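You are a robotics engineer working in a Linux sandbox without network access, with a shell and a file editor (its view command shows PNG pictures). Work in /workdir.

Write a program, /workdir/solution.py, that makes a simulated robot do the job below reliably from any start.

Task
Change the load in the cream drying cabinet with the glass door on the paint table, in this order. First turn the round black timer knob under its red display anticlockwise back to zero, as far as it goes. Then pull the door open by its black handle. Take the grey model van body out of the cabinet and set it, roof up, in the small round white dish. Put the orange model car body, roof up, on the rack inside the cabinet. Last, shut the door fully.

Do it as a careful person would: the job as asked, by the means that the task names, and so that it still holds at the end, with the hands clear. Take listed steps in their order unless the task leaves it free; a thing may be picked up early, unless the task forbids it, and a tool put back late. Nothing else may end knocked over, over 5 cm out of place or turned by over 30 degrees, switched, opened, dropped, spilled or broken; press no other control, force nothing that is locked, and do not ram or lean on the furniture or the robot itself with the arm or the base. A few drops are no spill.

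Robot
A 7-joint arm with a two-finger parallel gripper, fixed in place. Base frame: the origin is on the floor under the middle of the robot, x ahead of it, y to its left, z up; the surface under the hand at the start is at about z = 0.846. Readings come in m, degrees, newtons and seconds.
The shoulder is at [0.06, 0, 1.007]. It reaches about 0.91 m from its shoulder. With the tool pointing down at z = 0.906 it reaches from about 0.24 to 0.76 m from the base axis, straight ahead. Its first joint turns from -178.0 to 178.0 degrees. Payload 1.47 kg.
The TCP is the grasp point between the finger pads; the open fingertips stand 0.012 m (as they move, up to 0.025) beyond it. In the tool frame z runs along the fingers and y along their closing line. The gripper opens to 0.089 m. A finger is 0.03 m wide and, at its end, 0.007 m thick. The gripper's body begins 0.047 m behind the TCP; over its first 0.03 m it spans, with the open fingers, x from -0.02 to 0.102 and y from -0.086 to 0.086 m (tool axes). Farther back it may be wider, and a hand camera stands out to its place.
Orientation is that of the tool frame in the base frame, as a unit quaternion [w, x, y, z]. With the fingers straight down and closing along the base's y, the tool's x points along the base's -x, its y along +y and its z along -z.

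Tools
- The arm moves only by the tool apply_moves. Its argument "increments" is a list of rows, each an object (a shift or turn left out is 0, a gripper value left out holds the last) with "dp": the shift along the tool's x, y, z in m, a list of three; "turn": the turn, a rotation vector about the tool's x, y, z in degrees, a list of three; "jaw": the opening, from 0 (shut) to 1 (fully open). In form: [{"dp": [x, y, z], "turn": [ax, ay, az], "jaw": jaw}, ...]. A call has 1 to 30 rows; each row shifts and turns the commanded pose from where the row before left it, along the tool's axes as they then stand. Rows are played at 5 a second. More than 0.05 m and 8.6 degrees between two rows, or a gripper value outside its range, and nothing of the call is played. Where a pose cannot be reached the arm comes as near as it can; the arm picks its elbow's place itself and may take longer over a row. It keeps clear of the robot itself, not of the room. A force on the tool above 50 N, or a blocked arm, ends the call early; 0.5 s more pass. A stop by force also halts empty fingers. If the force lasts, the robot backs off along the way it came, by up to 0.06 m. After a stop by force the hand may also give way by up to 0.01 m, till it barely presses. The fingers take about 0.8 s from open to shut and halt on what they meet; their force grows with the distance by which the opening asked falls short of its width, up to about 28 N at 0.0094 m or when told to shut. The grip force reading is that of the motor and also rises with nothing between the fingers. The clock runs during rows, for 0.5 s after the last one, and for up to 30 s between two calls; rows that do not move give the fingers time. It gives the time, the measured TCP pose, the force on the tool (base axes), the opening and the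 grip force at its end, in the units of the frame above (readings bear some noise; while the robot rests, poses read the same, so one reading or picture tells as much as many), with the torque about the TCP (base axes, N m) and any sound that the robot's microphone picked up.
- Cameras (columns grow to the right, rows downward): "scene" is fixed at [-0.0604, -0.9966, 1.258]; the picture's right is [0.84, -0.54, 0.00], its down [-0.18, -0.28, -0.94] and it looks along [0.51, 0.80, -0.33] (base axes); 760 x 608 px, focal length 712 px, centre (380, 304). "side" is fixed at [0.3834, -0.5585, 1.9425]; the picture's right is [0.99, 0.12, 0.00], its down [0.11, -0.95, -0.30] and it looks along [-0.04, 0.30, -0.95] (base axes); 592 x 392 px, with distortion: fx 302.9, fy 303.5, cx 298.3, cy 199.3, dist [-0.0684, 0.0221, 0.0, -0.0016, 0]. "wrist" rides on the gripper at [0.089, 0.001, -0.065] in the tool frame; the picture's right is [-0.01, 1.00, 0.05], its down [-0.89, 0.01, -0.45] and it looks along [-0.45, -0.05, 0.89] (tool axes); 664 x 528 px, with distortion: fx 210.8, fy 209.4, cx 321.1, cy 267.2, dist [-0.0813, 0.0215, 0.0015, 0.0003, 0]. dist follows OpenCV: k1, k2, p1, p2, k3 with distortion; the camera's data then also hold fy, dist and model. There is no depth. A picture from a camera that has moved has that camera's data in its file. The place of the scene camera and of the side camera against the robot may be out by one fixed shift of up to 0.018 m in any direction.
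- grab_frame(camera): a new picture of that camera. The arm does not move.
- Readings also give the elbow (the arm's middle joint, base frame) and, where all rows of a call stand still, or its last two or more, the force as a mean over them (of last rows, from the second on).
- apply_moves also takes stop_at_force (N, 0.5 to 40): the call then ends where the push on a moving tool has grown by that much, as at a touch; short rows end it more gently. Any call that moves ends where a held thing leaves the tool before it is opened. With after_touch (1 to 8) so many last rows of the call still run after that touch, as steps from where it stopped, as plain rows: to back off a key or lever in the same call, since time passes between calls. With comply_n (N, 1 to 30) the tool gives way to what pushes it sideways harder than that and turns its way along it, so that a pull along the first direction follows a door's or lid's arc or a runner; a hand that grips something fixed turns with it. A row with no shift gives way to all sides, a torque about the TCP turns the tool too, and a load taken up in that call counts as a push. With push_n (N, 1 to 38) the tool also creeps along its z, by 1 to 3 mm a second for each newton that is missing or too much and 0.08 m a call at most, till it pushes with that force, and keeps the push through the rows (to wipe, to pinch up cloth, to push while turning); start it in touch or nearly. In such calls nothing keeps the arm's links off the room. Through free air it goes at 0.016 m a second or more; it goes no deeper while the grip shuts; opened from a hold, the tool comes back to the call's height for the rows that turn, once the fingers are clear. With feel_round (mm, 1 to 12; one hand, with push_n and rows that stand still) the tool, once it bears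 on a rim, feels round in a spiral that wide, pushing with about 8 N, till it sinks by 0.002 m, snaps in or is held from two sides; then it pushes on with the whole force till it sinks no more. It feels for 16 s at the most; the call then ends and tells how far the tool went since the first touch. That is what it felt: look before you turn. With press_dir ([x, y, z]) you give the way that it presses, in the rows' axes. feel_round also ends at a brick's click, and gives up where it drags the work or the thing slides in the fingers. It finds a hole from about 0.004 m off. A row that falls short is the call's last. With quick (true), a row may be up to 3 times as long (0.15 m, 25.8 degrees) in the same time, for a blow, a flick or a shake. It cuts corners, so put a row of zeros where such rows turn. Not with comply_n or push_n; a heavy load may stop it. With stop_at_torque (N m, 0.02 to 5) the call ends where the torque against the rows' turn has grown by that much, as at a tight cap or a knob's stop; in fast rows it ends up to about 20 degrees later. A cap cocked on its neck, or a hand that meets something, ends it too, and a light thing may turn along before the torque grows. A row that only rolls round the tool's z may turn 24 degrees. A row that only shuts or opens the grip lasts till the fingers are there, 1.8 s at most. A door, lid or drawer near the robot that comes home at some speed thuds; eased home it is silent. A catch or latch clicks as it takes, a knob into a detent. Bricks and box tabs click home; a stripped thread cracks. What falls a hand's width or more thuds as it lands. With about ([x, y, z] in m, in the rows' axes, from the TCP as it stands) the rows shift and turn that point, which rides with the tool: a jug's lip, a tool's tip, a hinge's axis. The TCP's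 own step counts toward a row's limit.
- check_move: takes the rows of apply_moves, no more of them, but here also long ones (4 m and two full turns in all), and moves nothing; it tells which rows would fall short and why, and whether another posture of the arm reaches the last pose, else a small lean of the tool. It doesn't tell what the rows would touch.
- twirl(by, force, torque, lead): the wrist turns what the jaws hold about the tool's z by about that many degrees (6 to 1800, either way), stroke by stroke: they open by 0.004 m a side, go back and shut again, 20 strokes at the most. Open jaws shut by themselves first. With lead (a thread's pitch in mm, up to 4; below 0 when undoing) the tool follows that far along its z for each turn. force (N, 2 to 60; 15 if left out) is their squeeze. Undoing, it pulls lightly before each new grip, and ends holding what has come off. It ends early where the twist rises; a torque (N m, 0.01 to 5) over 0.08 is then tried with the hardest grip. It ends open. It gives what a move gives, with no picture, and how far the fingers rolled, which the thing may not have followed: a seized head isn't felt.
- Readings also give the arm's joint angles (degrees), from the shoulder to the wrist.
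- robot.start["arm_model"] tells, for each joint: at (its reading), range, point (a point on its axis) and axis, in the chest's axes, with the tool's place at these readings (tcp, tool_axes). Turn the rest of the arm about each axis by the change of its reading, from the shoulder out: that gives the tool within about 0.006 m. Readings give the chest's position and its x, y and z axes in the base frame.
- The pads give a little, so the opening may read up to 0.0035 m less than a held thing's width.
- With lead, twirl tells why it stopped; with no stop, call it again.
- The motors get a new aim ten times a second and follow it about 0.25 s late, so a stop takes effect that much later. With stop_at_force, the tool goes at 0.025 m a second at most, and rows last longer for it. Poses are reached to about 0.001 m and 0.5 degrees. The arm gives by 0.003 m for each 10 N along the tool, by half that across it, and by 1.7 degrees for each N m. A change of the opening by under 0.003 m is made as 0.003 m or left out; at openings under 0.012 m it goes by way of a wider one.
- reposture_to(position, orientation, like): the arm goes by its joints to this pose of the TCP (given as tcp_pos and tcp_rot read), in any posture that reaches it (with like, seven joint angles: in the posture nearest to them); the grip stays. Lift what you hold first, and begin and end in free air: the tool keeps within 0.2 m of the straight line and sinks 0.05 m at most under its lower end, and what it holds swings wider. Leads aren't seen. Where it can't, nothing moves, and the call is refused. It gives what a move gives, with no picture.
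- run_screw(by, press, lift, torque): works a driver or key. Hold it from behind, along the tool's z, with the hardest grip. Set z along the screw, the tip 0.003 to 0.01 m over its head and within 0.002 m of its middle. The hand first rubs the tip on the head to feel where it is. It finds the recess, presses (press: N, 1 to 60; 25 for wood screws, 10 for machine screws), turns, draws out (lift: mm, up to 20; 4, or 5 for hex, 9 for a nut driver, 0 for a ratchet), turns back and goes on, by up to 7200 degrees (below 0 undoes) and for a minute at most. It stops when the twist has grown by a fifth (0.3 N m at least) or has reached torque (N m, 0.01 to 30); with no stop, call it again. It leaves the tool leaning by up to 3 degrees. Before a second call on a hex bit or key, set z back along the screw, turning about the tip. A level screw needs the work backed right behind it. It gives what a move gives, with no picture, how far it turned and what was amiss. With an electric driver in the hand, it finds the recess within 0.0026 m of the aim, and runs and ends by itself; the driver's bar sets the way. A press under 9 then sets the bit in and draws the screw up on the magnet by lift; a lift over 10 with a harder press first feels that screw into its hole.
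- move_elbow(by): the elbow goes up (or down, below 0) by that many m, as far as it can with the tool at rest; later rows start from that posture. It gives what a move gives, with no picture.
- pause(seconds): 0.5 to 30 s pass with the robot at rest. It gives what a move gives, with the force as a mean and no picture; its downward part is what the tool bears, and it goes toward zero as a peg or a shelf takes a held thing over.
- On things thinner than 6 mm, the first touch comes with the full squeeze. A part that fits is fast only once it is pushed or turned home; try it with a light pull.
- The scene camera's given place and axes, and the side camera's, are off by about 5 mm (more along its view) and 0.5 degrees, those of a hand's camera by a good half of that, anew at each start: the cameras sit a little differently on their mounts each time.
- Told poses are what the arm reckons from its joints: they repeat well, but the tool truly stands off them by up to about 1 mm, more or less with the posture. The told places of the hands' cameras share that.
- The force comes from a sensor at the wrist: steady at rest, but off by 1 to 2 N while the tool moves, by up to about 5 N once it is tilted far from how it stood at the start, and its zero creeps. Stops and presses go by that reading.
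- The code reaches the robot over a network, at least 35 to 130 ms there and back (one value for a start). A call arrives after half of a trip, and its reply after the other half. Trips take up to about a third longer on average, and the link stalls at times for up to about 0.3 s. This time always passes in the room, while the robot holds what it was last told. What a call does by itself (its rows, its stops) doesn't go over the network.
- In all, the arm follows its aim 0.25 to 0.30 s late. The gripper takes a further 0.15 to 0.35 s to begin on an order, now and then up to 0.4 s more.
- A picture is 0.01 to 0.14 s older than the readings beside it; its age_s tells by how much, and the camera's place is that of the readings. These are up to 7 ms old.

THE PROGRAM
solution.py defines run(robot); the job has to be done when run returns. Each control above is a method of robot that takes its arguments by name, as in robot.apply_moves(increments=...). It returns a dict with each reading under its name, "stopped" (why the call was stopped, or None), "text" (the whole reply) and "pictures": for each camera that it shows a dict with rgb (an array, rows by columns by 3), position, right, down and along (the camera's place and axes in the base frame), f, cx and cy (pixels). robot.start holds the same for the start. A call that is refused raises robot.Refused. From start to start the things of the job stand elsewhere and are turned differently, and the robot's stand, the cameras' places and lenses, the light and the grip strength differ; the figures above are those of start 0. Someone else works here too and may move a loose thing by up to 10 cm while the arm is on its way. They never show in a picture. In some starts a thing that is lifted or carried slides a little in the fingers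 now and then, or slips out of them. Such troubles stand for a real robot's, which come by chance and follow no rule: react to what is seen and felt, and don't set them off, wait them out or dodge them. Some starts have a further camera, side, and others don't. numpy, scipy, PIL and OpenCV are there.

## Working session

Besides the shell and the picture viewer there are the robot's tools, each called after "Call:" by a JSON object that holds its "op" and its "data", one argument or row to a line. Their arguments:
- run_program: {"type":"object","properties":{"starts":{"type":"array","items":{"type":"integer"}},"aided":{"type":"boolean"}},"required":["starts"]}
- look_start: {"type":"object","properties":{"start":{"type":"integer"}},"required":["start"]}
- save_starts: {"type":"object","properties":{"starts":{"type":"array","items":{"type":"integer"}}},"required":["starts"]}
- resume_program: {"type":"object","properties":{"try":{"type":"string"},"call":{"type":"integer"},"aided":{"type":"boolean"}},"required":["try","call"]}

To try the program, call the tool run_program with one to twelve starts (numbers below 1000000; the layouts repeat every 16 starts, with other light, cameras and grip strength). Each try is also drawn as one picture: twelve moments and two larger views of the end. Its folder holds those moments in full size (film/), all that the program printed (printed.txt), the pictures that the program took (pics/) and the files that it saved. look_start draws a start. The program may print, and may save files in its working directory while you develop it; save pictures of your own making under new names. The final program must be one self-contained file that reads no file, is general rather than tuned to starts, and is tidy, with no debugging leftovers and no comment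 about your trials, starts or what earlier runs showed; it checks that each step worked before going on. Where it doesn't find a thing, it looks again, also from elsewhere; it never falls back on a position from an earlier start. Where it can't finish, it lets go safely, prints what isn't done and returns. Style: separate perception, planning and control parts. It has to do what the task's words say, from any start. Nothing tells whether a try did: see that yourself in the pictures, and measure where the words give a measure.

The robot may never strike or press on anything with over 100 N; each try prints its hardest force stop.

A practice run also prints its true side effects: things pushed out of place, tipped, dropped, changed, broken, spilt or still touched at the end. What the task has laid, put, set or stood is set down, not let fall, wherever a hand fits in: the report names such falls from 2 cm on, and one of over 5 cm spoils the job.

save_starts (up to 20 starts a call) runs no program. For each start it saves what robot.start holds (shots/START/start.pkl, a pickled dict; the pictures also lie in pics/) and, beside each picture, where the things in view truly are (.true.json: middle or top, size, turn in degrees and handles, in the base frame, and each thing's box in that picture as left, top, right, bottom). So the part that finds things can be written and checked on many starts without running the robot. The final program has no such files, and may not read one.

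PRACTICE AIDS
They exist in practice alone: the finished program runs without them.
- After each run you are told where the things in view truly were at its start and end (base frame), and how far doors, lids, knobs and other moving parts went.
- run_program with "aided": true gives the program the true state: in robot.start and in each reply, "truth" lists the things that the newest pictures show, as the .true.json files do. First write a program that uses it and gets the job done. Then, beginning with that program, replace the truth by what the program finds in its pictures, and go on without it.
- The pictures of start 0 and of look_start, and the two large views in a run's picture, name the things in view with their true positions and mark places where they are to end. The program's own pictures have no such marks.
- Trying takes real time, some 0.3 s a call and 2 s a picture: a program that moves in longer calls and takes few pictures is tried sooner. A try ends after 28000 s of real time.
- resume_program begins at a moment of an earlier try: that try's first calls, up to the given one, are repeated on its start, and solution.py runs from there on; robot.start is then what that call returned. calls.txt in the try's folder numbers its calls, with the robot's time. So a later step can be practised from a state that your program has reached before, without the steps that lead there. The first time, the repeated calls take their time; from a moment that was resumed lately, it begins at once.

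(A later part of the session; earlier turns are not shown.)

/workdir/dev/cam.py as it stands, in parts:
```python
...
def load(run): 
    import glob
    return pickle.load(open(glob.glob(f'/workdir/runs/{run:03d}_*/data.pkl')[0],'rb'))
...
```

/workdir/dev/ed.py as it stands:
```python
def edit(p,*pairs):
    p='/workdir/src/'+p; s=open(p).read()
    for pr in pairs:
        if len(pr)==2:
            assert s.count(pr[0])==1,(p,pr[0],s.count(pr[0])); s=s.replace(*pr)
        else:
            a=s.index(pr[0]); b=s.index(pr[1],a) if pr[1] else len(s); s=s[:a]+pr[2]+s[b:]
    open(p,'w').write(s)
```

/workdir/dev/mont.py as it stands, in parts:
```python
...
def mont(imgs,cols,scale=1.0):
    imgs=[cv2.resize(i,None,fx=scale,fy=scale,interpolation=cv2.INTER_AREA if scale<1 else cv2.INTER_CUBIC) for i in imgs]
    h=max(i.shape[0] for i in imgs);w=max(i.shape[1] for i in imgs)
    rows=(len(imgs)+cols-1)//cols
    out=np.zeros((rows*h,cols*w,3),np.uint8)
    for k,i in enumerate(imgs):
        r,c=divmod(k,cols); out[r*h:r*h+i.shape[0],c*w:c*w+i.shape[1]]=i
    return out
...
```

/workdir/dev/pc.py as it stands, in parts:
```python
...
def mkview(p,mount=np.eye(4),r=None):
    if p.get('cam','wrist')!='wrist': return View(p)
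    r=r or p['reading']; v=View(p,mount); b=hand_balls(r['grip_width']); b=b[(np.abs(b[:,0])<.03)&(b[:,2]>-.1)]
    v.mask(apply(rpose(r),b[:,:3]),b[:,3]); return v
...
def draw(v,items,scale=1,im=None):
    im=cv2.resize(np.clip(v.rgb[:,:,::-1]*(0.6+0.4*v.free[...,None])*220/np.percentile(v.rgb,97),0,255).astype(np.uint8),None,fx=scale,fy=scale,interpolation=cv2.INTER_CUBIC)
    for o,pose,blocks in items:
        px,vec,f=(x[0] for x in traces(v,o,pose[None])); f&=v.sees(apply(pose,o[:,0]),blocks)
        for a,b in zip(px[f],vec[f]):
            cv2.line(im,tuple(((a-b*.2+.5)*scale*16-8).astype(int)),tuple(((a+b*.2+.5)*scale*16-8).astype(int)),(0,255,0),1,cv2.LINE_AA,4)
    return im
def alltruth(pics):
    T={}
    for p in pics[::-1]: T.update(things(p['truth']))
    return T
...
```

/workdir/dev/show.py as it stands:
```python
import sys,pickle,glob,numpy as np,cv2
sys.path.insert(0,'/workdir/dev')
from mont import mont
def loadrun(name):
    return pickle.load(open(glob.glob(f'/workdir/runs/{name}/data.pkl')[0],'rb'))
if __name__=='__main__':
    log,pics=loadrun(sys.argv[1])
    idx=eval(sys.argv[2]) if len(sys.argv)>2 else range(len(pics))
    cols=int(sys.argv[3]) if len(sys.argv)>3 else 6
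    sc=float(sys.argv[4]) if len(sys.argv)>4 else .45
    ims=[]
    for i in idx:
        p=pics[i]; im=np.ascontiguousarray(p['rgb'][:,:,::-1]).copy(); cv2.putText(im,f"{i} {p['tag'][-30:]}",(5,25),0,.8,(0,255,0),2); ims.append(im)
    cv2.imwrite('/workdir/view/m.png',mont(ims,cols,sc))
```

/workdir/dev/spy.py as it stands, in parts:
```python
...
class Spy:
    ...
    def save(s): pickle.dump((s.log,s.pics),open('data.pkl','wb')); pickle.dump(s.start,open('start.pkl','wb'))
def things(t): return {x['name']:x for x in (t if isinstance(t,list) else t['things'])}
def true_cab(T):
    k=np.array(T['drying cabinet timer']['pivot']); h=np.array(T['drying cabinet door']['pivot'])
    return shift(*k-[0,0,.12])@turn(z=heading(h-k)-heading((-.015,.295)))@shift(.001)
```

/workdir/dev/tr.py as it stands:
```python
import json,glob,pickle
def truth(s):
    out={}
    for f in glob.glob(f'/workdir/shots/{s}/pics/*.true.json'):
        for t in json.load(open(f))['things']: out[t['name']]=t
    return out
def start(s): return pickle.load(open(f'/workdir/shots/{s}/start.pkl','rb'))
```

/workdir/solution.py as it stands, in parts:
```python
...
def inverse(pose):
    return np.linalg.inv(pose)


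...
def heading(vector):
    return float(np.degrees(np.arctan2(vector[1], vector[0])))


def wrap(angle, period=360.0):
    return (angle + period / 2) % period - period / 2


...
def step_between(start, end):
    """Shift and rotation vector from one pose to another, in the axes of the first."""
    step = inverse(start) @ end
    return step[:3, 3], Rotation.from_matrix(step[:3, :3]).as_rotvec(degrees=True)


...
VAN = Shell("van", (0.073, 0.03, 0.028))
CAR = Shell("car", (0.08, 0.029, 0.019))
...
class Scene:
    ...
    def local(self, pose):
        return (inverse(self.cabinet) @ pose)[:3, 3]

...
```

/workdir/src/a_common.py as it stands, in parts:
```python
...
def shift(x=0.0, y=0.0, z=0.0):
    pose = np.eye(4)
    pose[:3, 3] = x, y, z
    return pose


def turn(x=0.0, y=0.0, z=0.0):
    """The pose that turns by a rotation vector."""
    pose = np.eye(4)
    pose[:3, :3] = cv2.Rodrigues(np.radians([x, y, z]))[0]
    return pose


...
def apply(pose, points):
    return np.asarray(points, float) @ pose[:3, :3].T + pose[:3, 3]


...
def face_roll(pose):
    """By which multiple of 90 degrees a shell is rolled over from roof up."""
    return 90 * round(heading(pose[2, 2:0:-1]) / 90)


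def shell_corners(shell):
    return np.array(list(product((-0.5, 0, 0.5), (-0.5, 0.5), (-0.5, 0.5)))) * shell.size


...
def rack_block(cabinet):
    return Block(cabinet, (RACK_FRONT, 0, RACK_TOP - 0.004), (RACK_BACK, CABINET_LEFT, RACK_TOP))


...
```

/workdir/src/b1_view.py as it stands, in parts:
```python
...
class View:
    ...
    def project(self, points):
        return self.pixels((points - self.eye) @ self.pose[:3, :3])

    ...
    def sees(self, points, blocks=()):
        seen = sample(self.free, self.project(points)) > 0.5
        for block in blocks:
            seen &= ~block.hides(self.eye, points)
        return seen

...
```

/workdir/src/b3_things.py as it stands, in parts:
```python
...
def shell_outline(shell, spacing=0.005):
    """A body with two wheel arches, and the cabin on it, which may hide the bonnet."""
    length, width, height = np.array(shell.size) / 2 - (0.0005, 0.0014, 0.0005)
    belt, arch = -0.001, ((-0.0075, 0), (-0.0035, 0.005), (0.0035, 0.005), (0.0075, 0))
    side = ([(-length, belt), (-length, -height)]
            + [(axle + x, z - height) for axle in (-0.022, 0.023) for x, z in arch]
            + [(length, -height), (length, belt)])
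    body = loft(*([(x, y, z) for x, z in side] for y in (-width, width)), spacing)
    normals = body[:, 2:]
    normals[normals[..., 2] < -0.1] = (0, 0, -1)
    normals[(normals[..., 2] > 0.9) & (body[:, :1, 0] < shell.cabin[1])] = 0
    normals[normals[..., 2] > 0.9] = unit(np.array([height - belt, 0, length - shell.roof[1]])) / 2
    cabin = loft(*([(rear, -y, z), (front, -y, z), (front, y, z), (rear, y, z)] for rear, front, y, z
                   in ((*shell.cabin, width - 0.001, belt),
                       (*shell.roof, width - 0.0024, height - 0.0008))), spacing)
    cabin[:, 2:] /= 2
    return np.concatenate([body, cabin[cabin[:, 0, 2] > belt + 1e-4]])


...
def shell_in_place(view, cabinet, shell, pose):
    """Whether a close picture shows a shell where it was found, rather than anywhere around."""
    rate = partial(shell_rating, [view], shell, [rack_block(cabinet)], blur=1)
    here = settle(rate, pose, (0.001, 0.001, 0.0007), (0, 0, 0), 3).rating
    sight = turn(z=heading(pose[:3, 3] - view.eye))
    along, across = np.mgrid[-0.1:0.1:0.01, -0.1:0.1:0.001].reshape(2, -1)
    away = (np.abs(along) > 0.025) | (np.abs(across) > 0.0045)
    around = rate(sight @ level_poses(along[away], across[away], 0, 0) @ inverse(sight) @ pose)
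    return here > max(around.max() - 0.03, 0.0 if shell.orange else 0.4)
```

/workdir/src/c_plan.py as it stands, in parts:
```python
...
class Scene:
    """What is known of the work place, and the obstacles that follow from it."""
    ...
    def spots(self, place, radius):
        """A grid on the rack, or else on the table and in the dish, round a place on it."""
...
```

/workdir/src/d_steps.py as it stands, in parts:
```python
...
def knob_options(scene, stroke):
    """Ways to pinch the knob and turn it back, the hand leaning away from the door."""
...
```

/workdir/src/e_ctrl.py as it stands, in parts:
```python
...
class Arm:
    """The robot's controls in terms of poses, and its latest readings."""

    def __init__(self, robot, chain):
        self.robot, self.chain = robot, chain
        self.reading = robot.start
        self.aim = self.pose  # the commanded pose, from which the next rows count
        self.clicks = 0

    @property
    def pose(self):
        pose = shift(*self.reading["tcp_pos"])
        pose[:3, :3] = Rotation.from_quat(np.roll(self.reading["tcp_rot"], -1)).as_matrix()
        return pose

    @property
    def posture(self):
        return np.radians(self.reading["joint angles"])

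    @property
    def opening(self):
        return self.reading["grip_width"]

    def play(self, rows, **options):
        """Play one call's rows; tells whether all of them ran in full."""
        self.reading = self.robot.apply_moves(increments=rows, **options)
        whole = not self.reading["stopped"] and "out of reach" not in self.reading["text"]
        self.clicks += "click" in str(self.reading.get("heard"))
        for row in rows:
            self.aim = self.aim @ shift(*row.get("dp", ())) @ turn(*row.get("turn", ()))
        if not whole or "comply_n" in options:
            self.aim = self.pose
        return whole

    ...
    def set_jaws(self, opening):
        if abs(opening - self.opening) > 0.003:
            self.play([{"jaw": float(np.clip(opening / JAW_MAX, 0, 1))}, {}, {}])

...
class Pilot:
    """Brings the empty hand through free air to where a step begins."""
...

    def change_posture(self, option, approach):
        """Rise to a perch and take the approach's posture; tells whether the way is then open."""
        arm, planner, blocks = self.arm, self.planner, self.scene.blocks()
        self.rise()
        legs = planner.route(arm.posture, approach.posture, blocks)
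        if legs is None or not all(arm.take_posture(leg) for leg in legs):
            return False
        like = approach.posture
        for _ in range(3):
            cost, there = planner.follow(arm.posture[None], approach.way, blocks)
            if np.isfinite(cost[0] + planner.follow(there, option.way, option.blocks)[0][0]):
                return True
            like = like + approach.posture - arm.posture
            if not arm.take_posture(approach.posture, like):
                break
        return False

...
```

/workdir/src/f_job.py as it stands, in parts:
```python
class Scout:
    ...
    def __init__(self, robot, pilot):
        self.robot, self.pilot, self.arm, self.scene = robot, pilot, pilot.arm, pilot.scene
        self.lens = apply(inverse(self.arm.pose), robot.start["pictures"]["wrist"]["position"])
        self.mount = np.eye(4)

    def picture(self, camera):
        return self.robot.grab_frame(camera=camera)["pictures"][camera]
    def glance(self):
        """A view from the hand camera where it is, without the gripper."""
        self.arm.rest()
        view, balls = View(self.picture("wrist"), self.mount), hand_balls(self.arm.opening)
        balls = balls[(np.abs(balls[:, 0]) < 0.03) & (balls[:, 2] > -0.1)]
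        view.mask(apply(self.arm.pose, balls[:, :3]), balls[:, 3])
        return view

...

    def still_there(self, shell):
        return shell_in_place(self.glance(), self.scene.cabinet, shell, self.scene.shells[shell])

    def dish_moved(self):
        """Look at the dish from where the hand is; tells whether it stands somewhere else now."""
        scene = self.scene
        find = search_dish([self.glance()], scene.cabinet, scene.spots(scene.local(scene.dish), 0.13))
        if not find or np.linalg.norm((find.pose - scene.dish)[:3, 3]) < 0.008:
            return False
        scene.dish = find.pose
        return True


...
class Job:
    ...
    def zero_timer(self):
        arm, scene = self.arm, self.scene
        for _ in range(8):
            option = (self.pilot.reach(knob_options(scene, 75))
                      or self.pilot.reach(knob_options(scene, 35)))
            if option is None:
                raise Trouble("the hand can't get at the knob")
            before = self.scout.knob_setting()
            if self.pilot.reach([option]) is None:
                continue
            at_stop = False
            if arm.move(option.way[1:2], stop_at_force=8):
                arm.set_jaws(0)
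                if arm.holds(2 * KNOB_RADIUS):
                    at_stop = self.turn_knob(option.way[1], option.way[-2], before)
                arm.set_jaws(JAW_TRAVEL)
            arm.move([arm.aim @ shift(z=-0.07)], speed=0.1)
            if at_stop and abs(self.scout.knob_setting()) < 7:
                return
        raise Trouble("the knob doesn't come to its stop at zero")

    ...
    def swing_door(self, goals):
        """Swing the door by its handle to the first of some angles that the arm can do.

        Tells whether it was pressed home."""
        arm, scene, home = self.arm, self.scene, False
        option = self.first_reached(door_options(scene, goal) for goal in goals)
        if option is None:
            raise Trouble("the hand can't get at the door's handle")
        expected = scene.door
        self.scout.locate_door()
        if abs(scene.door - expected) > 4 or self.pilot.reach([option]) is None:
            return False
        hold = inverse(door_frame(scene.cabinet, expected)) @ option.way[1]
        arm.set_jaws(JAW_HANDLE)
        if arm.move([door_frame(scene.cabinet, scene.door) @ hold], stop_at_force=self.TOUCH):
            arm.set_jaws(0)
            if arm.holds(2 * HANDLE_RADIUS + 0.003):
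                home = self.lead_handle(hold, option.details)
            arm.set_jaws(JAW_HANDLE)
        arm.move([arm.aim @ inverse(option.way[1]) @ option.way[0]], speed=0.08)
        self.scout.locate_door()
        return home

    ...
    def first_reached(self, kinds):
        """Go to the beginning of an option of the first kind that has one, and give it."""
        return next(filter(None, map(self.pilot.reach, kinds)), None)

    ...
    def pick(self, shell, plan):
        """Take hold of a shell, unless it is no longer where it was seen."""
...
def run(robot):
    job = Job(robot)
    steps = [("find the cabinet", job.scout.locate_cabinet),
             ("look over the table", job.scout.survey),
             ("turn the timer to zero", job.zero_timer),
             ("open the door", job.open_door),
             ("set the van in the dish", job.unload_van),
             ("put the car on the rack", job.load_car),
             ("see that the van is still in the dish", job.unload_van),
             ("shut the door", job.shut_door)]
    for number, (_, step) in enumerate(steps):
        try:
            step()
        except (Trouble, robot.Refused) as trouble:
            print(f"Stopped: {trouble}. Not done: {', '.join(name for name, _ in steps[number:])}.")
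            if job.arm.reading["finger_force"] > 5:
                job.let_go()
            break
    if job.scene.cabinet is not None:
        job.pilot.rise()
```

```bash
cd /workdir/dev; python - <<'EOF'
from ed import edit
edit('e_ctrl.py',("        if abs(opening - self.opening) > 0.003:\n","        if self.squeezing or abs(opening - self.opening) > 0.003:\n"),
("    def play(","""    @property
    def squeezing(self):
        return self.reading["finger_force"] > 5

    def play("""),
("    def change_posture(",'''    def return_to(self, option):
        """Go back to the beginning of an option, if the hand has left; tells whether it is there."""
        near = np.linalg.norm(step_between(self.arm.aim, option.way[0])[0]) < 0.005
        return near or self.reach([option]) is not None

    def change_posture('''))
edit('f_job.py',("            if self.pilot.reach([option]) is None:\n","            if not self.pilot.return_to(option):\n"),
("or self.pilot.reach([option]) is None:","or not self.pilot.return_to(option):"),
('job.arm.reading["finger_force"] > 5','job.arm.squeezing'))
EOF
cat > wrap.py <<'EOF'


NAMES={VAN:'primed van body shell',CAR:'wagon body shell'}
import sys
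_T={}; _S=[]
def _wrap(cls,name,after=None,before=None):
    f=getattr(cls,name)
    def g(self,*a):
        if before: print(name.upper(),before(self,*a))
        _S.append(name); _R.tag='/'.join(_S)
        try: r=f(self,*a)
        finally: _S.pop(); _R.tag='/'.join(_S)
        if _R.pics and _R.pics[-1]['truth']:
            for p in _R.pics[-3:]: _T.update(things(p['truth']))
        if after: print(name,'p%d'%(len(_R.pics)-1),after(self,r,*a))
        return r
    setattr(cls,name,g)
def _sh(s,sh):
    p=s.scene.shells[sh]; o=f'{sh.name} {s.scene.local(p).round(3)} yaw {wrap(heading(p[:,0])-heading(s.scene.cabinet[:,0])):.0f} roll {face_roll(p)} up {p[2,2]:.2f}'
    t=_T.get(NAMES[sh])
    if t: o+=f' ERR {(s.scene.cabinet[:3,:3].T@(p[:3,3]-t["centre"])*1e3).round(1)} {wrap(heading(p[:,0])-t["yaw"]):.0f} tilt {t["tilt"]}'
    return o
def _now(n): return _T.get('drying cabinet '+n,{}).get('now')
def _cab(s):
    if not _T: return s.scene.cabinet[:3,3].round(4)
    d=inverse(true_cab(_T))@s.scene.cabinet; return f'ERR {np.r_[d[:3,3]*1e3,heading(d[:,0])].round(1)}'
_wrap(Scout,'locate_cabinet',lambda s,r:(pickle.dump((s.scene.cabinet,s.mount),open('cab.pkl','wb')),f'{_cab(s)} door {s.scene.door:.1f} {_now("door")}')[1])
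_wrap(Scout,'survey',lambda s,r:f'dish {s.scene.local(s.scene.dish).round(3)} '+(_sh(s,CAR) if CAR in s.scene.shells else 'NO CAR'))
_wrap(Scout,'locate_shell',lambda s,r,sh:_sh(s,sh))
_wrap(Scout,'still_there',lambda s,r,sh:f'{r} '+_sh(s,sh).partition('ERR')[2])
_wrap(Scout,'locate_door',lambda s,r:f'{s.scene.door:.1f} {_now("door")}')
_wrap(Scout,'knob_setting',lambda s,r:f'{r} {_now("timer")}')
_wrap(Scout,'dish_moved',lambda s,r:r)
_wrap(Job,'turn_knob',lambda s,r,*a:r)
_wrap(Job,'lead_handle',lambda s,r,*a:f'{r} {s.scene.door:.1f}')
_wrap(Job,'pick',lambda s,r,*a:r,lambda s,sh,p:f'#{_R.n} {sh.name} pitch {np.degrees(np.arcsin(min(1,-p.grip.pick[2,2]))):.0f} w {p.grip.width} cost {p.grip.cost:.2f} to {s.scene.local(p.target).round(3)}')
_wrap(Job,'set_down',lambda s,r,*a:r)
_wrap(Job,'drag',None,lambda s,w,sl:sl.round(3))
_wrap(Job,'let_go',None,lambda s:s.loaded)
_wrap(Job,'replan',lambda s,r,*a:r and s.scene.local(r.target).round(3))
_ss=search_shell
def search_shell(*a):
    r=_ss(*a); print('   rating',r and round(r.rating,2),len(a[0])); return r
_fc=fit_cabinet
def fit_cabinet(*a):
    r=_fc(*a); print('   quality',round(r[3],2),len(a[0])); return r
_reach=Pilot.reach
def reach(s,o):
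    t=time.process_time(); r=_reach(s,o); t=time.process_time()-t
    if r is None or t>8: print('   reach',r is not None,len(o),'%.0fs'%t)
    return r
Pilot.reach=reach
_run=run
def run(robot):
    global _R
    _R=R=Spy(robot,True); t=time.process_time()
    out=sys.stdout; sys.stdout=open('out.log','w',buffering=1)
    try: _run(R)
    finally: R.save(); sys.stdout=out; print(*[l for l in open('out.log') if l.startswith('Stopped')],end=''); print('cpu',round(time.process_time()-t),'pics',len(R.pics))
EOF
cat > build.sh <<'EOF'
#!/bin/bash
cd /workdir
if [ "$1" = dev ]; then shift; cat src/*.py dev/spy.py dev/wrap.py "$@" > solution.py; else cat src/*.py > solution.py; fi
python -m py_compile solution.py && wc -l solution.py
EOF
chmod +x build.sh; ./build.sh dev; cat t3.py; cat base.py | head -30; python -m pyflakes --version
```

```text
1892 solution.py
import sys,time
for f in ['src/a_common.py','src/c_plan.py','src/d_steps.py','dev/spy.py']: exec(open('/workdir/'+f).read())
import tr
for s in range(16):
    st=tr.start(s); T=tr.truth(s); cab=true_cab(T); sc=Scene(cab); P=Planner(Chain(st))
    now=np.radians(st['joint angles']); out=[]
    for a in (86,94):
        sc.door=a; n=[]
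        for goal in (0,45):
            o=door_options(sc,goal)
            n.append(''.join('1' if P.approach(sc,P.chain.forward(now[None])[0][0],now,x) else '0' for x in o))
        out.append(f"{a}:{n[0]}/{n[1]}")
    print(s,apply(inverse(cab),[0,0,0]).round(2)[:2],round(heading(cab[:,0])),*out)
import numpy as np, pickle, time, os
from scipy.spatial.transform import Rotation as Rot
def rot(axis,deg): return Rot.from_rotvec(np.asarray(axis,float)*np.radians(deg)).as_matrix()
def rz(d): return rot([0,0,1],d)
def tool(az,pitch,roll=0):
    """fingers point along azimuth az, pitch below level; camera underneath at roll 0"""
    a,p=np.radians(az),np.radians(pitch)
    z=np.array([np.cos(a)*np.cos(p),np.sin(a)*np.cos(p),-np.sin(p)]); y=np.array([-np.sin(a),np.cos(a),0])
    return np.c_[np.cross(y,z),y,z]@rz(roll)
def q2R(q): return Rot.from_quat([q[1],q[2],q[3],q[0]]).as_matrix()
def R2q(R): q=Rot.from_matrix(R).as_quat(); return [float(q[3]),float(q[0]),float(q[1]),float(q[2])]
class Kin:
    def __init__(s,st):
        m=st['arm_model']; C=np.array(st['chest axes']).T; o=np.array(st['chest position'])
        s.q0=np.radians(m['at']); s.lim=np.radians(m['range'])
        s.pt=np.array(m['point'])@C.T+o; ax=np.array(m['axis'])@C.T; s.ax=ax/np.linalg.norm(ax,axis=1)[:,None]
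        s.tcp=C@m['tcp']+o; s.R=Rot.from_matrix(C@np.array(m['tool_axes']).T).as_matrix()
    def fk(s,q):
        Rs=Rot.from_rotvec(s.ax*(q-s.q0)[:,None]).as_matrix(); R=np.eye(3); t=np.zeros(3); P=[];A=[]
        for i in range(7):
            P.append(R@s.pt[i]+t); A.append(R@s.ax[i]); t=t+R@(s.pt[i]-Rs[i]@s.pt[i]); R=R@Rs[i]
        return R@s.tcp+t,R@s.R,np.array(P),np.array(A)
    def jac(s,q):
        p,R,P,A=s.fk(q); return np.r_[np.cross(A,p-P).T,A.T]
    def ik(s,p,R,q,n=60):
        q=q.copy()
        for i in range(n):
            pp,RR,P,A=s.fk(q); e=np.r_[p-pp,Rot.from_matrix(R@RR.T).as_rotvec()*.3]
            if np.linalg.norm(e)<2e-5: return q,True
            J=np.r_[np.cross(A,pp-P).T,A.T*.3]; d=J.T@np.linalg.solve(J@J.T+1e-5*np.eye(6),e)
python3.13: No module named pyflakes
```

Call:
{"op": "run_program", "data": {
  "starts": [108,109],
  "aided": true
}}

```text
start 108: the program ran to its end; ended at 454 s after 212 calls; force stops 0; side effects: none; picture: runs/013_start108/film.png
truly, at the start (base frame, m): drying cabinet timer middle [0.631, -0.153, 0.973], turned to 60.0 degrees (shut 0.0, open 100.0); drying cabinet door middle [0.615, 0.017, 0.978], turned to 12.5 degrees (shut 0.0, open 110.0); primed van body shell middle [0.69, -0.023, 0.941], turned -4.0 degrees; decal dish middle [0.528, -0.359, 0.869], turned -146.0 degrees; wagon body shell middle [0.332, -0.207, 0.863], turned -172.0 degrees; drying cabinet rack top [0.742, 0.003, 0.927], turned -94.0 degrees; drying cabinet start button middle [0.636, -0.171, 0.903], slid to -0.0 (shut 0.0, open 0.002)
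truly, at the end (base frame, m): drying cabinet timer middle [0.631, -0.153, 0.973], turned to 0.0 degrees (shut 0.0, open 100.0); drying cabinet door middle [0.519, 0.149, 0.978], turned to 91.8 degrees (shut 0.0, open 110.0); primed van body shell middle [0.744, -0.015, 0.941], turned -5.0 degrees; decal dish middle [0.528, -0.359, 0.869], turned -146.0 degrees; wagon body shell middle [0.332, -0.207, 0.863], turned -172.0 degrees; drying cabinet rack top [0.742, 0.003, 0.927], turned -94.0 degrees; drying cabinet middle [0.759, -0.038, 0.971], turned -94.0 degrees; paint jar middle [0.897, -0.05, 1.3], turned -93.0 degrees; paint jar middle [0.9, 0.055, 1.3], turned -142.0 degrees; paint jar cap middle [0.897, -0.05, 1.324], turned -93.0 degrees; paint jar cap middle [0.9, 0.055, 1.324], turned -142.0 degrees; paint jar middle [0.911, 0.004, 1.3], turned -63.0 degrees; paint jar middle [0.899, -0.103, 1.3], turned -107.0 degrees; paint jar cap middle [0.911, 0.004, 1.324], turned -63.0 degrees; paint jar middle [0.883, -0.154, 1.3], turned -47.0 degrees; paint jar cap middle [0.899, -0.103, 1.324], turned -107.0 degrees
truly, parts that move: drying cabinet timer turns from 0 (shut) to 100 (open) degrees: 60 at the start, -0 to 60 on the way, 0 at the end; drying cabinet door turns from 0 (shut) to 110 (open) degrees: 12.5 at the start, 12.5 to 91.8 on the way, 91.8 at the end; drying cabinet start button slides from 0 (shut) to 2 (open) mm: -0 at the start, -0 to -0 on the way, -0 at the end; ultrasonic start button slides from 0 (shut) to 2 (open) mm: -0 at the start, -0 to -0 on the way, -0 at the end; tank relief valve slides from 0 (shut) to 8 (open) mm: -0 at the start, -0 to -0 on the way, -0 at the end; compressor switch turns from -12 (shut) to 12 (open) degrees: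 -12 at the start, -12 to -12 on the way, -12 at the end; airbrush trigger slides from 0 (shut) to 4 (open) mm: -0 at the start, -0 to -0 on the way, -0 at the end
Stopped: the van doesn't get to its place. Not done: set the van in the dish, put the car on the rack, see that the van is still in the dish, shut the door.
cpu 62 pics 52

start 109: the program ran to its end; ended at 373 s after 189 calls; force stops 0; side effects: none; picture: runs/013_start109/film.png
truly, at the start (base frame, m): drying cabinet timer middle [0.283, -0.604, 0.963], turned to 60.0 degrees (shut 0.0, open 100.0); drying cabinet door middle [0.399, -0.479, 0.968], turned to 11.8 degrees (shut 0.0, open 110.0); primed van body shell middle [0.42, -0.56, 0.931], turned -52.0 degrees; decal dish middle [0.021, -0.554, 0.858], turned -108.0 degrees; wagon body shell middle [0.068, -0.414, 0.852], turned 37.0 degrees; drying cabinet rack top [0.474, -0.581, 0.917], turned -142.0 degrees; drying cabinet start button middle [0.274, -0.62, 0.893], slid to -0.0 (shut 0.0, open 0.002); drying cabinet middle [0.455, -0.621, 0.96], turned -142.0 degrees; bare race car body shell middle [0.533, -0.103, 0.85], turned -32.0 degrees
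truly, at the end (base frame, m): drying cabinet timer middle [0.283, -0.604, 0.963], turned to 0.1 degrees (shut 0.0, open 100.0); drying cabinet door middle [0.414, -0.501, 0.968], turned to 0.0 degrees (shut 0.0, open 110.0); primed van body shell middle [0.021, -0.556, 0.861], turned -52.0 degrees; decal dish middle [0.021, -0.554, 0.858], turned -108.0 degrees; wagon body shell middle [0.466, -0.588, 0.926], turned 128.0 degrees; drying cabinet rack top [0.474, -0.581, 0.917], turned -142.0 degrees; drying cabinet middle [0.455, -0.621, 0.96], turned -142.0 degrees; drying cabinet start button middle [0.274, -0.62, 0.893], slid to -0.0 (shut 0.0, open 0.002); paint jar middle [0.502, -0.767, 1.29], turned -149.0 degrees; paint jar middle [0.576, -0.695, 1.29], turned -168.0 degrees; paint jar middle [0.46, -0.797, 1.29], turned -128.0 degrees; paint jar middle [0.547, -0.736, 1.29], turned -160.0 degrees; paint jar cap middle [0.502, -0.767, 1.313], turned -149.0 degrees; paint jar cap middle [0.576, -0.695, 1.313], turned -168.0 degrees; paint jar cap middle [0.46, -0.797, 1.313], turned -128.0 degrees; drying cabinet plug middle [0.455, -0.832, 1.143], turned -142.0 degrees
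truly, parts that move: drying cabinet timer turns from 0 (shut) to 100 (open) degrees: 60 at the start, 0.1 to 60.2 on the way, 0.1 at the end; drying cabinet door turns from 0 (shut) to 110 (open) degrees: 11.8 at the start, 0 to 92.3 on the way, 0 at the end; drying cabinet start button slides from 0 (shut) to 2 (open) mm: -0 at the start, -0 to -0 on the way, -0 at the end; tank relief valve slides from 0 (shut) to 8 (open) mm: -0 at the start, -0 to -0 on the way, -0 at the end; ultrasonic start button slides from 0 (shut) to 2 (open) mm: -0 at the start, -0 to -0 on the way, -0 at the end; airbrush trigger slides from 0 (shut) to 4 (open) mm: -0 at the start, -0 to -0 on the way, -0 at the end; compressor switch turns from -12 (shut) to 12 (open) degrees: -12 at the start, -12 to -12 on the way, -12 at the end; compressor fan turns from 0 (shut) to 360 (open) degrees: 0 at the start, 0 to 0 on the way, 0 at the end
cpu 35 pics 37
```

```bash
cd /workdir; head -48 runs/013_start108/out.log | cut -c1-130; echo; cat runs/013_start109/out.log | cut -c1-130
```

```text
  #6 reposture_to REFUSED [-36. -21.   2.  95.   1. 106. 146.] [-74. -51.  34. 114.  44.  83. 149.] it found no way there; nothing
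  #7 reposture_to REFUSED [-36. -21.   2.  95.   1. 106. 146.] [-74. -47.  16. 103.  36. 110. 140.] it found no way there; nothing
  #8 reposture_to REFUSED [-36. -21.   2.  95.   1. 106. 146.] [-71. -46.   9. 109.  18. 107. 119.] it found no way there; nothing
   quality 0.79 1
   quality 0.69 3
locate_cabinet p5 ERR [-1.3  0.2  1.3  0. ] door 12.3 12.5
   rating 0.89 2
survey p7 dish [-0.098 -0.213  0.   ] car [-0.304 -0.076  0.009] yaw -168 roll 0 up 1.00 ERR [-0.9  0.1  0.8] 0 tilt 0
   reach False 2 0s
knob_setting p8 58.0 60.0
  #30  click 
turn_knob p8 False
   reach False 2 0s
knob_setting p9 26.0 24.9
  #39  click 
turn_knob p9 True
knob_setting p10 4.0 0.0
locate_door p11 12.3 12.5
lead_handle p11 False 91.8
locate_door p12 91.7 91.8
   rating 0.81 2
locate_shell p14 van [0.04  0.135 0.088] yaw -1 roll 0 up 1.00 ERR [-0.5  1.3  1.3] -1 tilt 0
PICK #72 van pitch 41 w 0.03 cost 0.34 to [-0.098 -0.213  0.018]
still_there p15 False  [-53.7 -10.6   1.3] -0 tilt 0
pick p15 False
   rating 0.69 2
locate_shell p17 van [0.094 0.147 0.088] yaw 0 roll 0 up 1.00 ERR [0.7 0.9 1.3] 1 tilt 0
   reach False 0 0s
PICK #88 van pitch 22 w 0.03 cost 0.00 to [0.04  0.155 0.088]
still_there p18 False  [0.7 0.9 1.3] 1 tilt 0
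pick p18 False
   rating 0.71 2
locate_shell p20 van [0.093 0.147 0.088] yaw -1 roll 0 up 1.00 ERR [-0.4  0.8  1.3] -0 tilt 0
   reach False 0 0s
PICK #99 van pitch 22 w 0.03 cost 0.00 to [0.04  0.155 0.088]
still_there p21 False  [-0.4  0.8  1.3] -0 tilt 0
pick p21 False
   rating 0.71 2
locate_shell p23 van [0.094 0.147 0.088] yaw -2 roll 0 up 1.00 ERR [0.2 0.4 1.3] -1 tilt 0
   reach False 0 0s
PICK #110 van pitch 22 w 0.03 cost 0.00 to [0.04  0.155 0.088]
still_there p24 False  [0.2 0.4 1.3] -1 tilt 0
pick p24 False
   rating 0.76 2
locate_shell p26 van [0.093 0.146 0.088] yaw -1 roll 0 up 1.00 ERR [-0.8  0.2  1.3] -0 tilt 0
   reach False 0 0s
PICK #121 van pitch 22 w 0.03 cost 0.00 to [0.04  0.155 0.088]
still_there p27 True  [-0.8  0.2  1.3] -0 tilt 0

   quality 0.83 1
   quality 0.76 3
locate_cabinet p5 ERR [-1.5 -0.6  0.1 -0.4] door 11.7 11.8
   rating 1.04 2
survey p7 dish [-0.209 -0.177  0.   ] car [-0.29  -0.058  0.009] yaw 89 roll 180 up -1.00 ERR [ 1.  -5.2  0.6] 0 tilt 0
knob_setting p8 60.0 60.0
  #27  click 
  #28 stopped in row 16: the torque grew by the amount asked; the commanded  click 
  #29 stopped in row 5: the torque grew by the amount asked; the commanded p  
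turn_knob p8 True
knob_setting p9 -2.0 0.2
locate_door p10 11.3 11.8
lead_handle p10 False 91.9
locate_door p11 92.5 92.2
   rating 0.91 2
locate_shell p13 van [0.04  0.136 0.088] yaw 0 roll 0 up 1.00 ERR [-0.7  0.4  0.1] -0 tilt 0
PICK #64 van pitch 41 w 0.03 cost 0.34 to [-0.209 -0.177  0.018]
still_there p14 True  [-0.7  0.4  0.1] -0 tilt 0
still_there p15 True  [-0.7  0.4  0.1] -0 tilt 0
pick p15 True
  #72 stopped in row 23: the held thing left the tool; the commanded pose is  
LET_GO False
   rating 0.78 2
locate_shell p17 van [-0.12  -0.005  0.014] yaw -6 roll 0 up 1.00 ERR [-0.5  0.5  0.1] -1 tilt 0
PICK #85 van pitch 90 w 0.03 cost 0.00 to [-0.21  -0.176  0.018]
still_there p18 True  [-0.5  0.5  0.1] -1 tilt 0
still_there p19 True  [-0.5  0.5  0.1] -1 tilt 0
pick p19 True
dish_moved p20 False
  #96 stopped in row 17: the force on the tool changed by as much as was ask  
set_down p20 True
   rating 1.06 2
locate_shell p22 van [-0.209 -0.177  0.018] yaw 0 roll 0 up 1.00 ERR [-1.6  0.2  0.1] -0 tilt 0
   rating 1.1 2
locate_shell p24 car [-0.291 -0.053  0.009] yaw 89 roll 0 up 1.00 ERR [-0.1 -0.3  0.6] 0 tilt 0
   reach False 0 0s
PICK #120 car pitch 52 w 0.029 cost 0.48 to [0.027 0.155 0.084]
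still_there p25 True  [-0.1 -0.3  0.6] 0 tilt 0
still_there p26 True  [-0.1 -0.3  0.6] 0 tilt 0
pick p26 True
  #129 stopped in row 11: the force on the tool changed by as much as was ask  
set_down p26 True
   rating 0.71 2
locate_shell p28 car [0.027 0.156 0.084] yaw -180 roll 0 up 1.00 ERR [-0.   0.7  0.6] -0 tilt 0
PICK #147 car pitch 22 w 0.029 cost 0.00 to [0.09  0.155 0.084]
still_there p29 True  [-0.   0.7  0.6] -0 tilt 0
still_there p30 True  [-0.   0.7  0.6] -0 tilt 0
pick p30 True
  #157 stopped in row 11: the force on the tool changed by as much as was ask  
set_down p30 True
   rating 0.78 2
locate_shell p32 car [0.091 0.156 0.084] yaw -179 roll 0 up 1.00 ERR [-0.3  1.2  0.6] 1 tilt 0
   rating 0.95 2
locate_shell p34 van [-0.209 -0.177  0.018] yaw 0 roll 0 up 1.00 ERR [-1.2 -0.1  0.1] -0 tilt 0
locate_door p35 91.7 92.2
  #184 stopped in row 18: the force on the tool changed by as much as was ask click 
lead_handle p35 True 0.0
locate_door p36 -0.8 0.0
```

```bash
cd /workdir/dev; export OMP_NUM_THREADS=1; python - <<'EOF'
from ed import edit
edit('b3_things.py',("""    normals[normals[..., 2] < -0.1] = (0, 0, -1)
""","""    normals[normals[..., 2] < -0.1] = (0, 0, -1)
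    normals[body[:, 0, 2] < 1e-4 - height] /= 2
"""),
('''    """Whether a close picture shows a shell where it was found, rather than anywhere around."""
    rate = partial(shell_rating, [view], shell, [rack_block(cabinet)], blur=1)
''','''    """False if a close picture shows that a shell is no longer where it was found."""
    blocks = [rack_block(cabinet)]
    if view.sees(apply(pose, 0.7 * shell_corners(shell)), blocks).mean() < 0.3:
        return True
    rate = partial(shell_rating, [view], shell, blocks, blur=1)
'''))
edit('f_job.py',("""        self.mount = np.eye(4)
""","""        self.mount = np.eye(4)
        self.doubted = np.zeros(3)
"""),
("    def still_there","    def dish_moved",'''    def still_there(self, shell):
        """Check a shell's place from close by, unless it was doubted there and found there again."""
        pose = self.scene.shells[shell]
        if (np.linalg.norm(pose[:3, 3] - self.doubted) < 0.005
                or shell_in_place(self.glance(), self.scene.cabinet, shell, pose)):
            return True
        self.doubted = pose[:3, 3]
        return False

'''))
EOF
cat > p16.py <<'EOF'
from pc import *
ims=[]; MT=pickle.load(open('mounts.pkl','rb'))
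log,pics=loadrun('007_start108'); cab,m=MT['007_start108']
for i in (26,27):
    t=things(pics[i]['truth'])['wagon body shell']; pose=shift(*t['centre'])@turn(z=t['yaw'])@turn(x=t['tilt']); v=mkview(pics[i],m)
    for k in (0,1): im=draw(v,[(shell_outline(CAR),pose,[])][:k],4); x,y=(v.project(pose[:3,3])*4).astype(int); ims.append(im[y-200:y+200,x-200:x+200])
log,pics=loadrun('013_start108'); cab,m=pickle.load(open('../runs/013_start108/cab.pkl','rb'))
for i in (15,18,27,28):
    t=alltruth(pics[:i+1][::-1])['primed van body shell']; pose=shift(*t['centre'])@turn(z=t['yaw']); v=mkview(pics[i],m)
    im=draw(v,[(shell_outline(VAN),pose,[rack_block(cab)])],2); x,y=(v.project(pose[:3,3])*2).astype(int); ims.append(im[y-200:y+200,x-200:x+200]); print(v.sees(apply(pose, 0.7 * shell_corners(VAN)), [rack_block(cab)]).mean())
cv2.imwrite('../view/m.png',mont(ims,4))
EOF
python p16.py
```

```text
1.0
0.16666666666666666
0.16666666666666666
0.0
```

View /workdir/view/m.png

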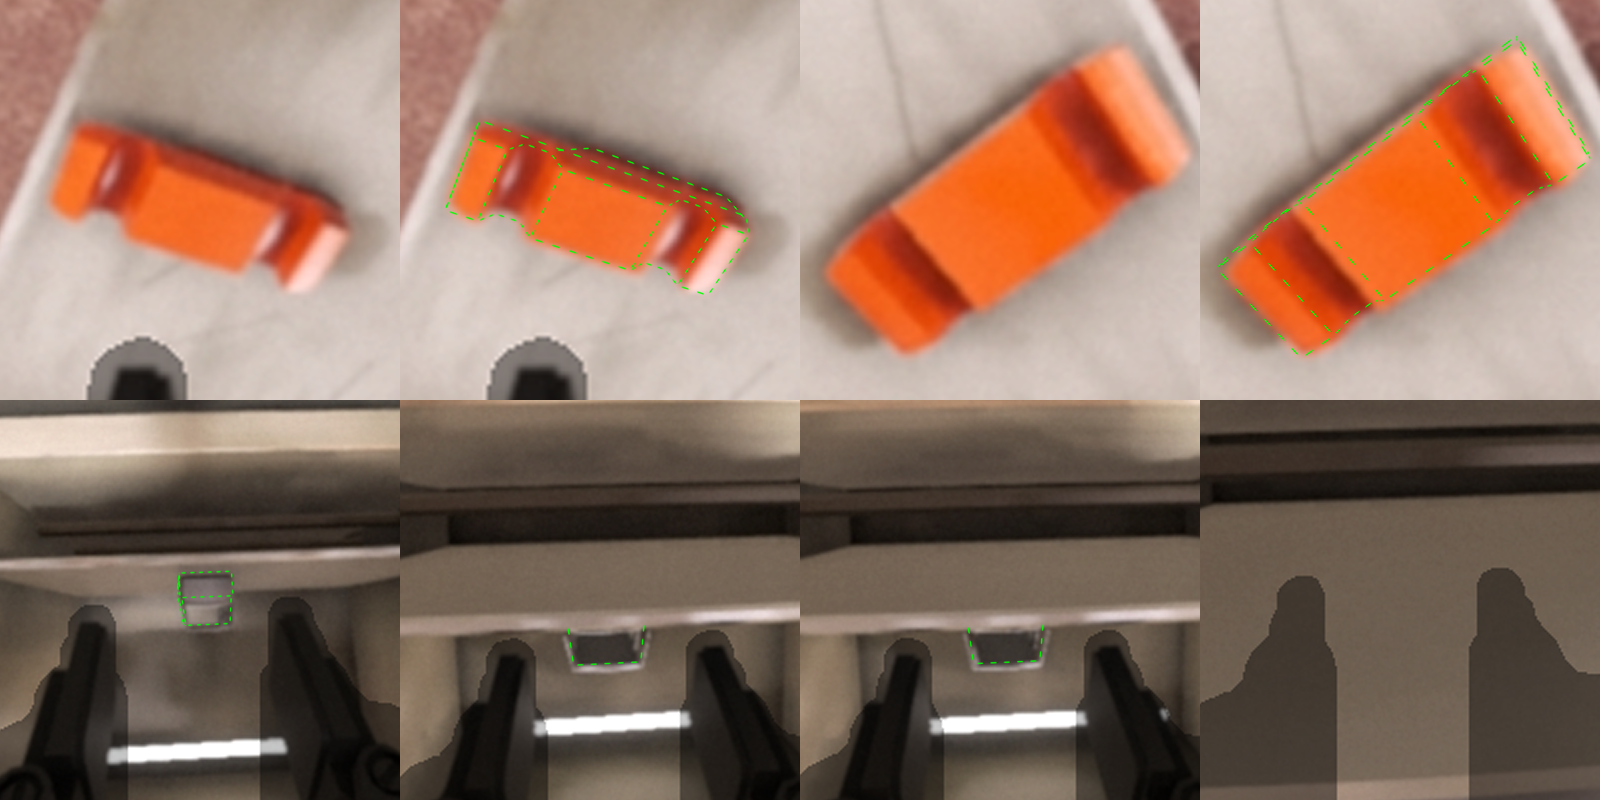

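```bash
cd /workdir/dev; export OMP_NUM_THREADS=1; python - <<'EOF'
from ed import edit
edit('f_job.py',("""            option = (self.pilot.reach(knob_options(scene, 75))
                      or self.pilot.reach(knob_options(scene, 35)))
""","""            option = self.first_reached(knob_options(scene, stroke) for stroke in (72, 40, 25))
"""))
EOF
cat > p6.py <<'EOF'
from pc import *
cases=pickle.load(open('cases.pkl','rb')); rng=np.random.default_rng(0); R={}
_bf=best_find
def best_find(f,l):
    global F; F=list(f); return _bf(F,l)
for c in cases:
    if c['kind']=='dish': continue
    V=[mkview(p,c['mount']) for p in c['pics']]; cab=c['cab']; t=c['t']; pose=shift(*t['centre'])@turn(z=t['yaw'])@turn(x=t['tilt']); loc=apply(inverse(cab),t['centre'])
    sc=Scene(); sc.cabinet=cab; sc.dish=shift(*c['dish']['centre'][:2],cab[2,3]); t0=time.time()
    f=search_shell(V,cab,sc.spots(loc,.15),VAN if c['kind']=='van' else CAR)
    wf=max([g.rating for g in F if abs(g.pose[2,2]-pose[2,2])>.5],default=0); wp=max([g.rating for g in F if np.linalg.norm((g.pose-pose)[:2,3])>.008],default=0)
    e=np.linalg.norm((f.pose-pose)[:2,3])*1e3; a=np.linalg.norm(step_between(f.pose,pose)[1])
    R.setdefault(c['kind']+('_rack' if loc[0]>0 else ''),[]).append((f.rating,f.rating-wf,f.rating-wp,e,a,time.time()-t0))
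    if e>3 or a>4 or t['tilt']: print(c['run'],c['idx'],c['kind'],t['tilt'],np.round([f.rating,wf,wp,e,a],2))
for k,v in R.items(): v=np.array(v); print(k,len(v),'min',v.min(0).round(2),'med',np.median(v,0).round(2),'max',v.max(0).round(2))
EOF
python p6.py; ./build.sh dev
cat > sm.py <<'EOF'
import sys,glob,re
for d in sorted(glob.glob(f'/workdir/runs/{sys.argv[1]}_*')):
    o=[]
    for l in open(d+'/out.log'):
        w=l.split()
        if 'REFUSED' in l: o.append('R')
        elif l.startswith('locate_cabinet') and 'ERR' in l: o.append(re.sub(r'\s+',' ',l[l.index('['):l.index(']')+1]))
        elif l.startswith('PICK'): o.append(f'{w[2]}{w[4]}'+('E' if float(w[6])>.05 else ''))
        elif l.startswith('still_there') and w[2]=='False':
            m=re.search(r'\[(.*?)\]',l); o.append('moved'+(str(round(max(abs(float(x)) for x in m.group(1).split()))) if m else ''))
        elif 'left the tool' in l: o.append('SLIP')
        elif 'OUT OF REACH' in l: o.append('OOR')
        elif 'blocked' in l or 'thud' in l or '50 N' in l: o.append('<'+l.strip()[:70]+'>')
        elif l.startswith(('DRAG','Stopped','replan')) or (w[0]=='set_down' and w[2]=='False') or (w[0]=='dish_moved' and w[2]=='True'): o.append('<'+l.strip()[:60]+'>')
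        elif w[0]=='rating' and (w[1]=='None' or float(w[1])<.5 or w[2]!='2'): o.append('r'+w[1]+'/'+w[2])
        elif w[0]=='quality' and float(w[1])<.6: o.append('q'+w[1])
        elif w[0]=='turn_knob': o.append('k')
        elif w[0]=='lead_handle': o.append('d')
        elif w[0]=='reach' and w[1]=='True': o.append(w[3])
        elif w[0]=='locate_shell':
            m=re.search(r'ERR \[(.*?)\]',l)
            if 'roll 0 up 1.00' not in l or (m and max(abs(float(x)) for x in m.group(1).split())>3.5): o.append('<'+re.sub(r'\s+',' ',l.strip()[13:])+'>')
    print(d.split('start')[1],*o)
EOF
```

```text
1902 solution.pyTraceback (most recent call last):
  File "/workdir/dev/p6.py", line 11, in <module>
    wf=max([g.rating for g in F if abs(g.pose[2,2]-pose[2,2])>.5],default=0); wp=max([g.rating for g in F if np.linalg.norm((g.pose-pose)[:2,3])>.008],default=0)
                              ^
NameError: name 'F' is not defined. Did you mean: 'f'?
```

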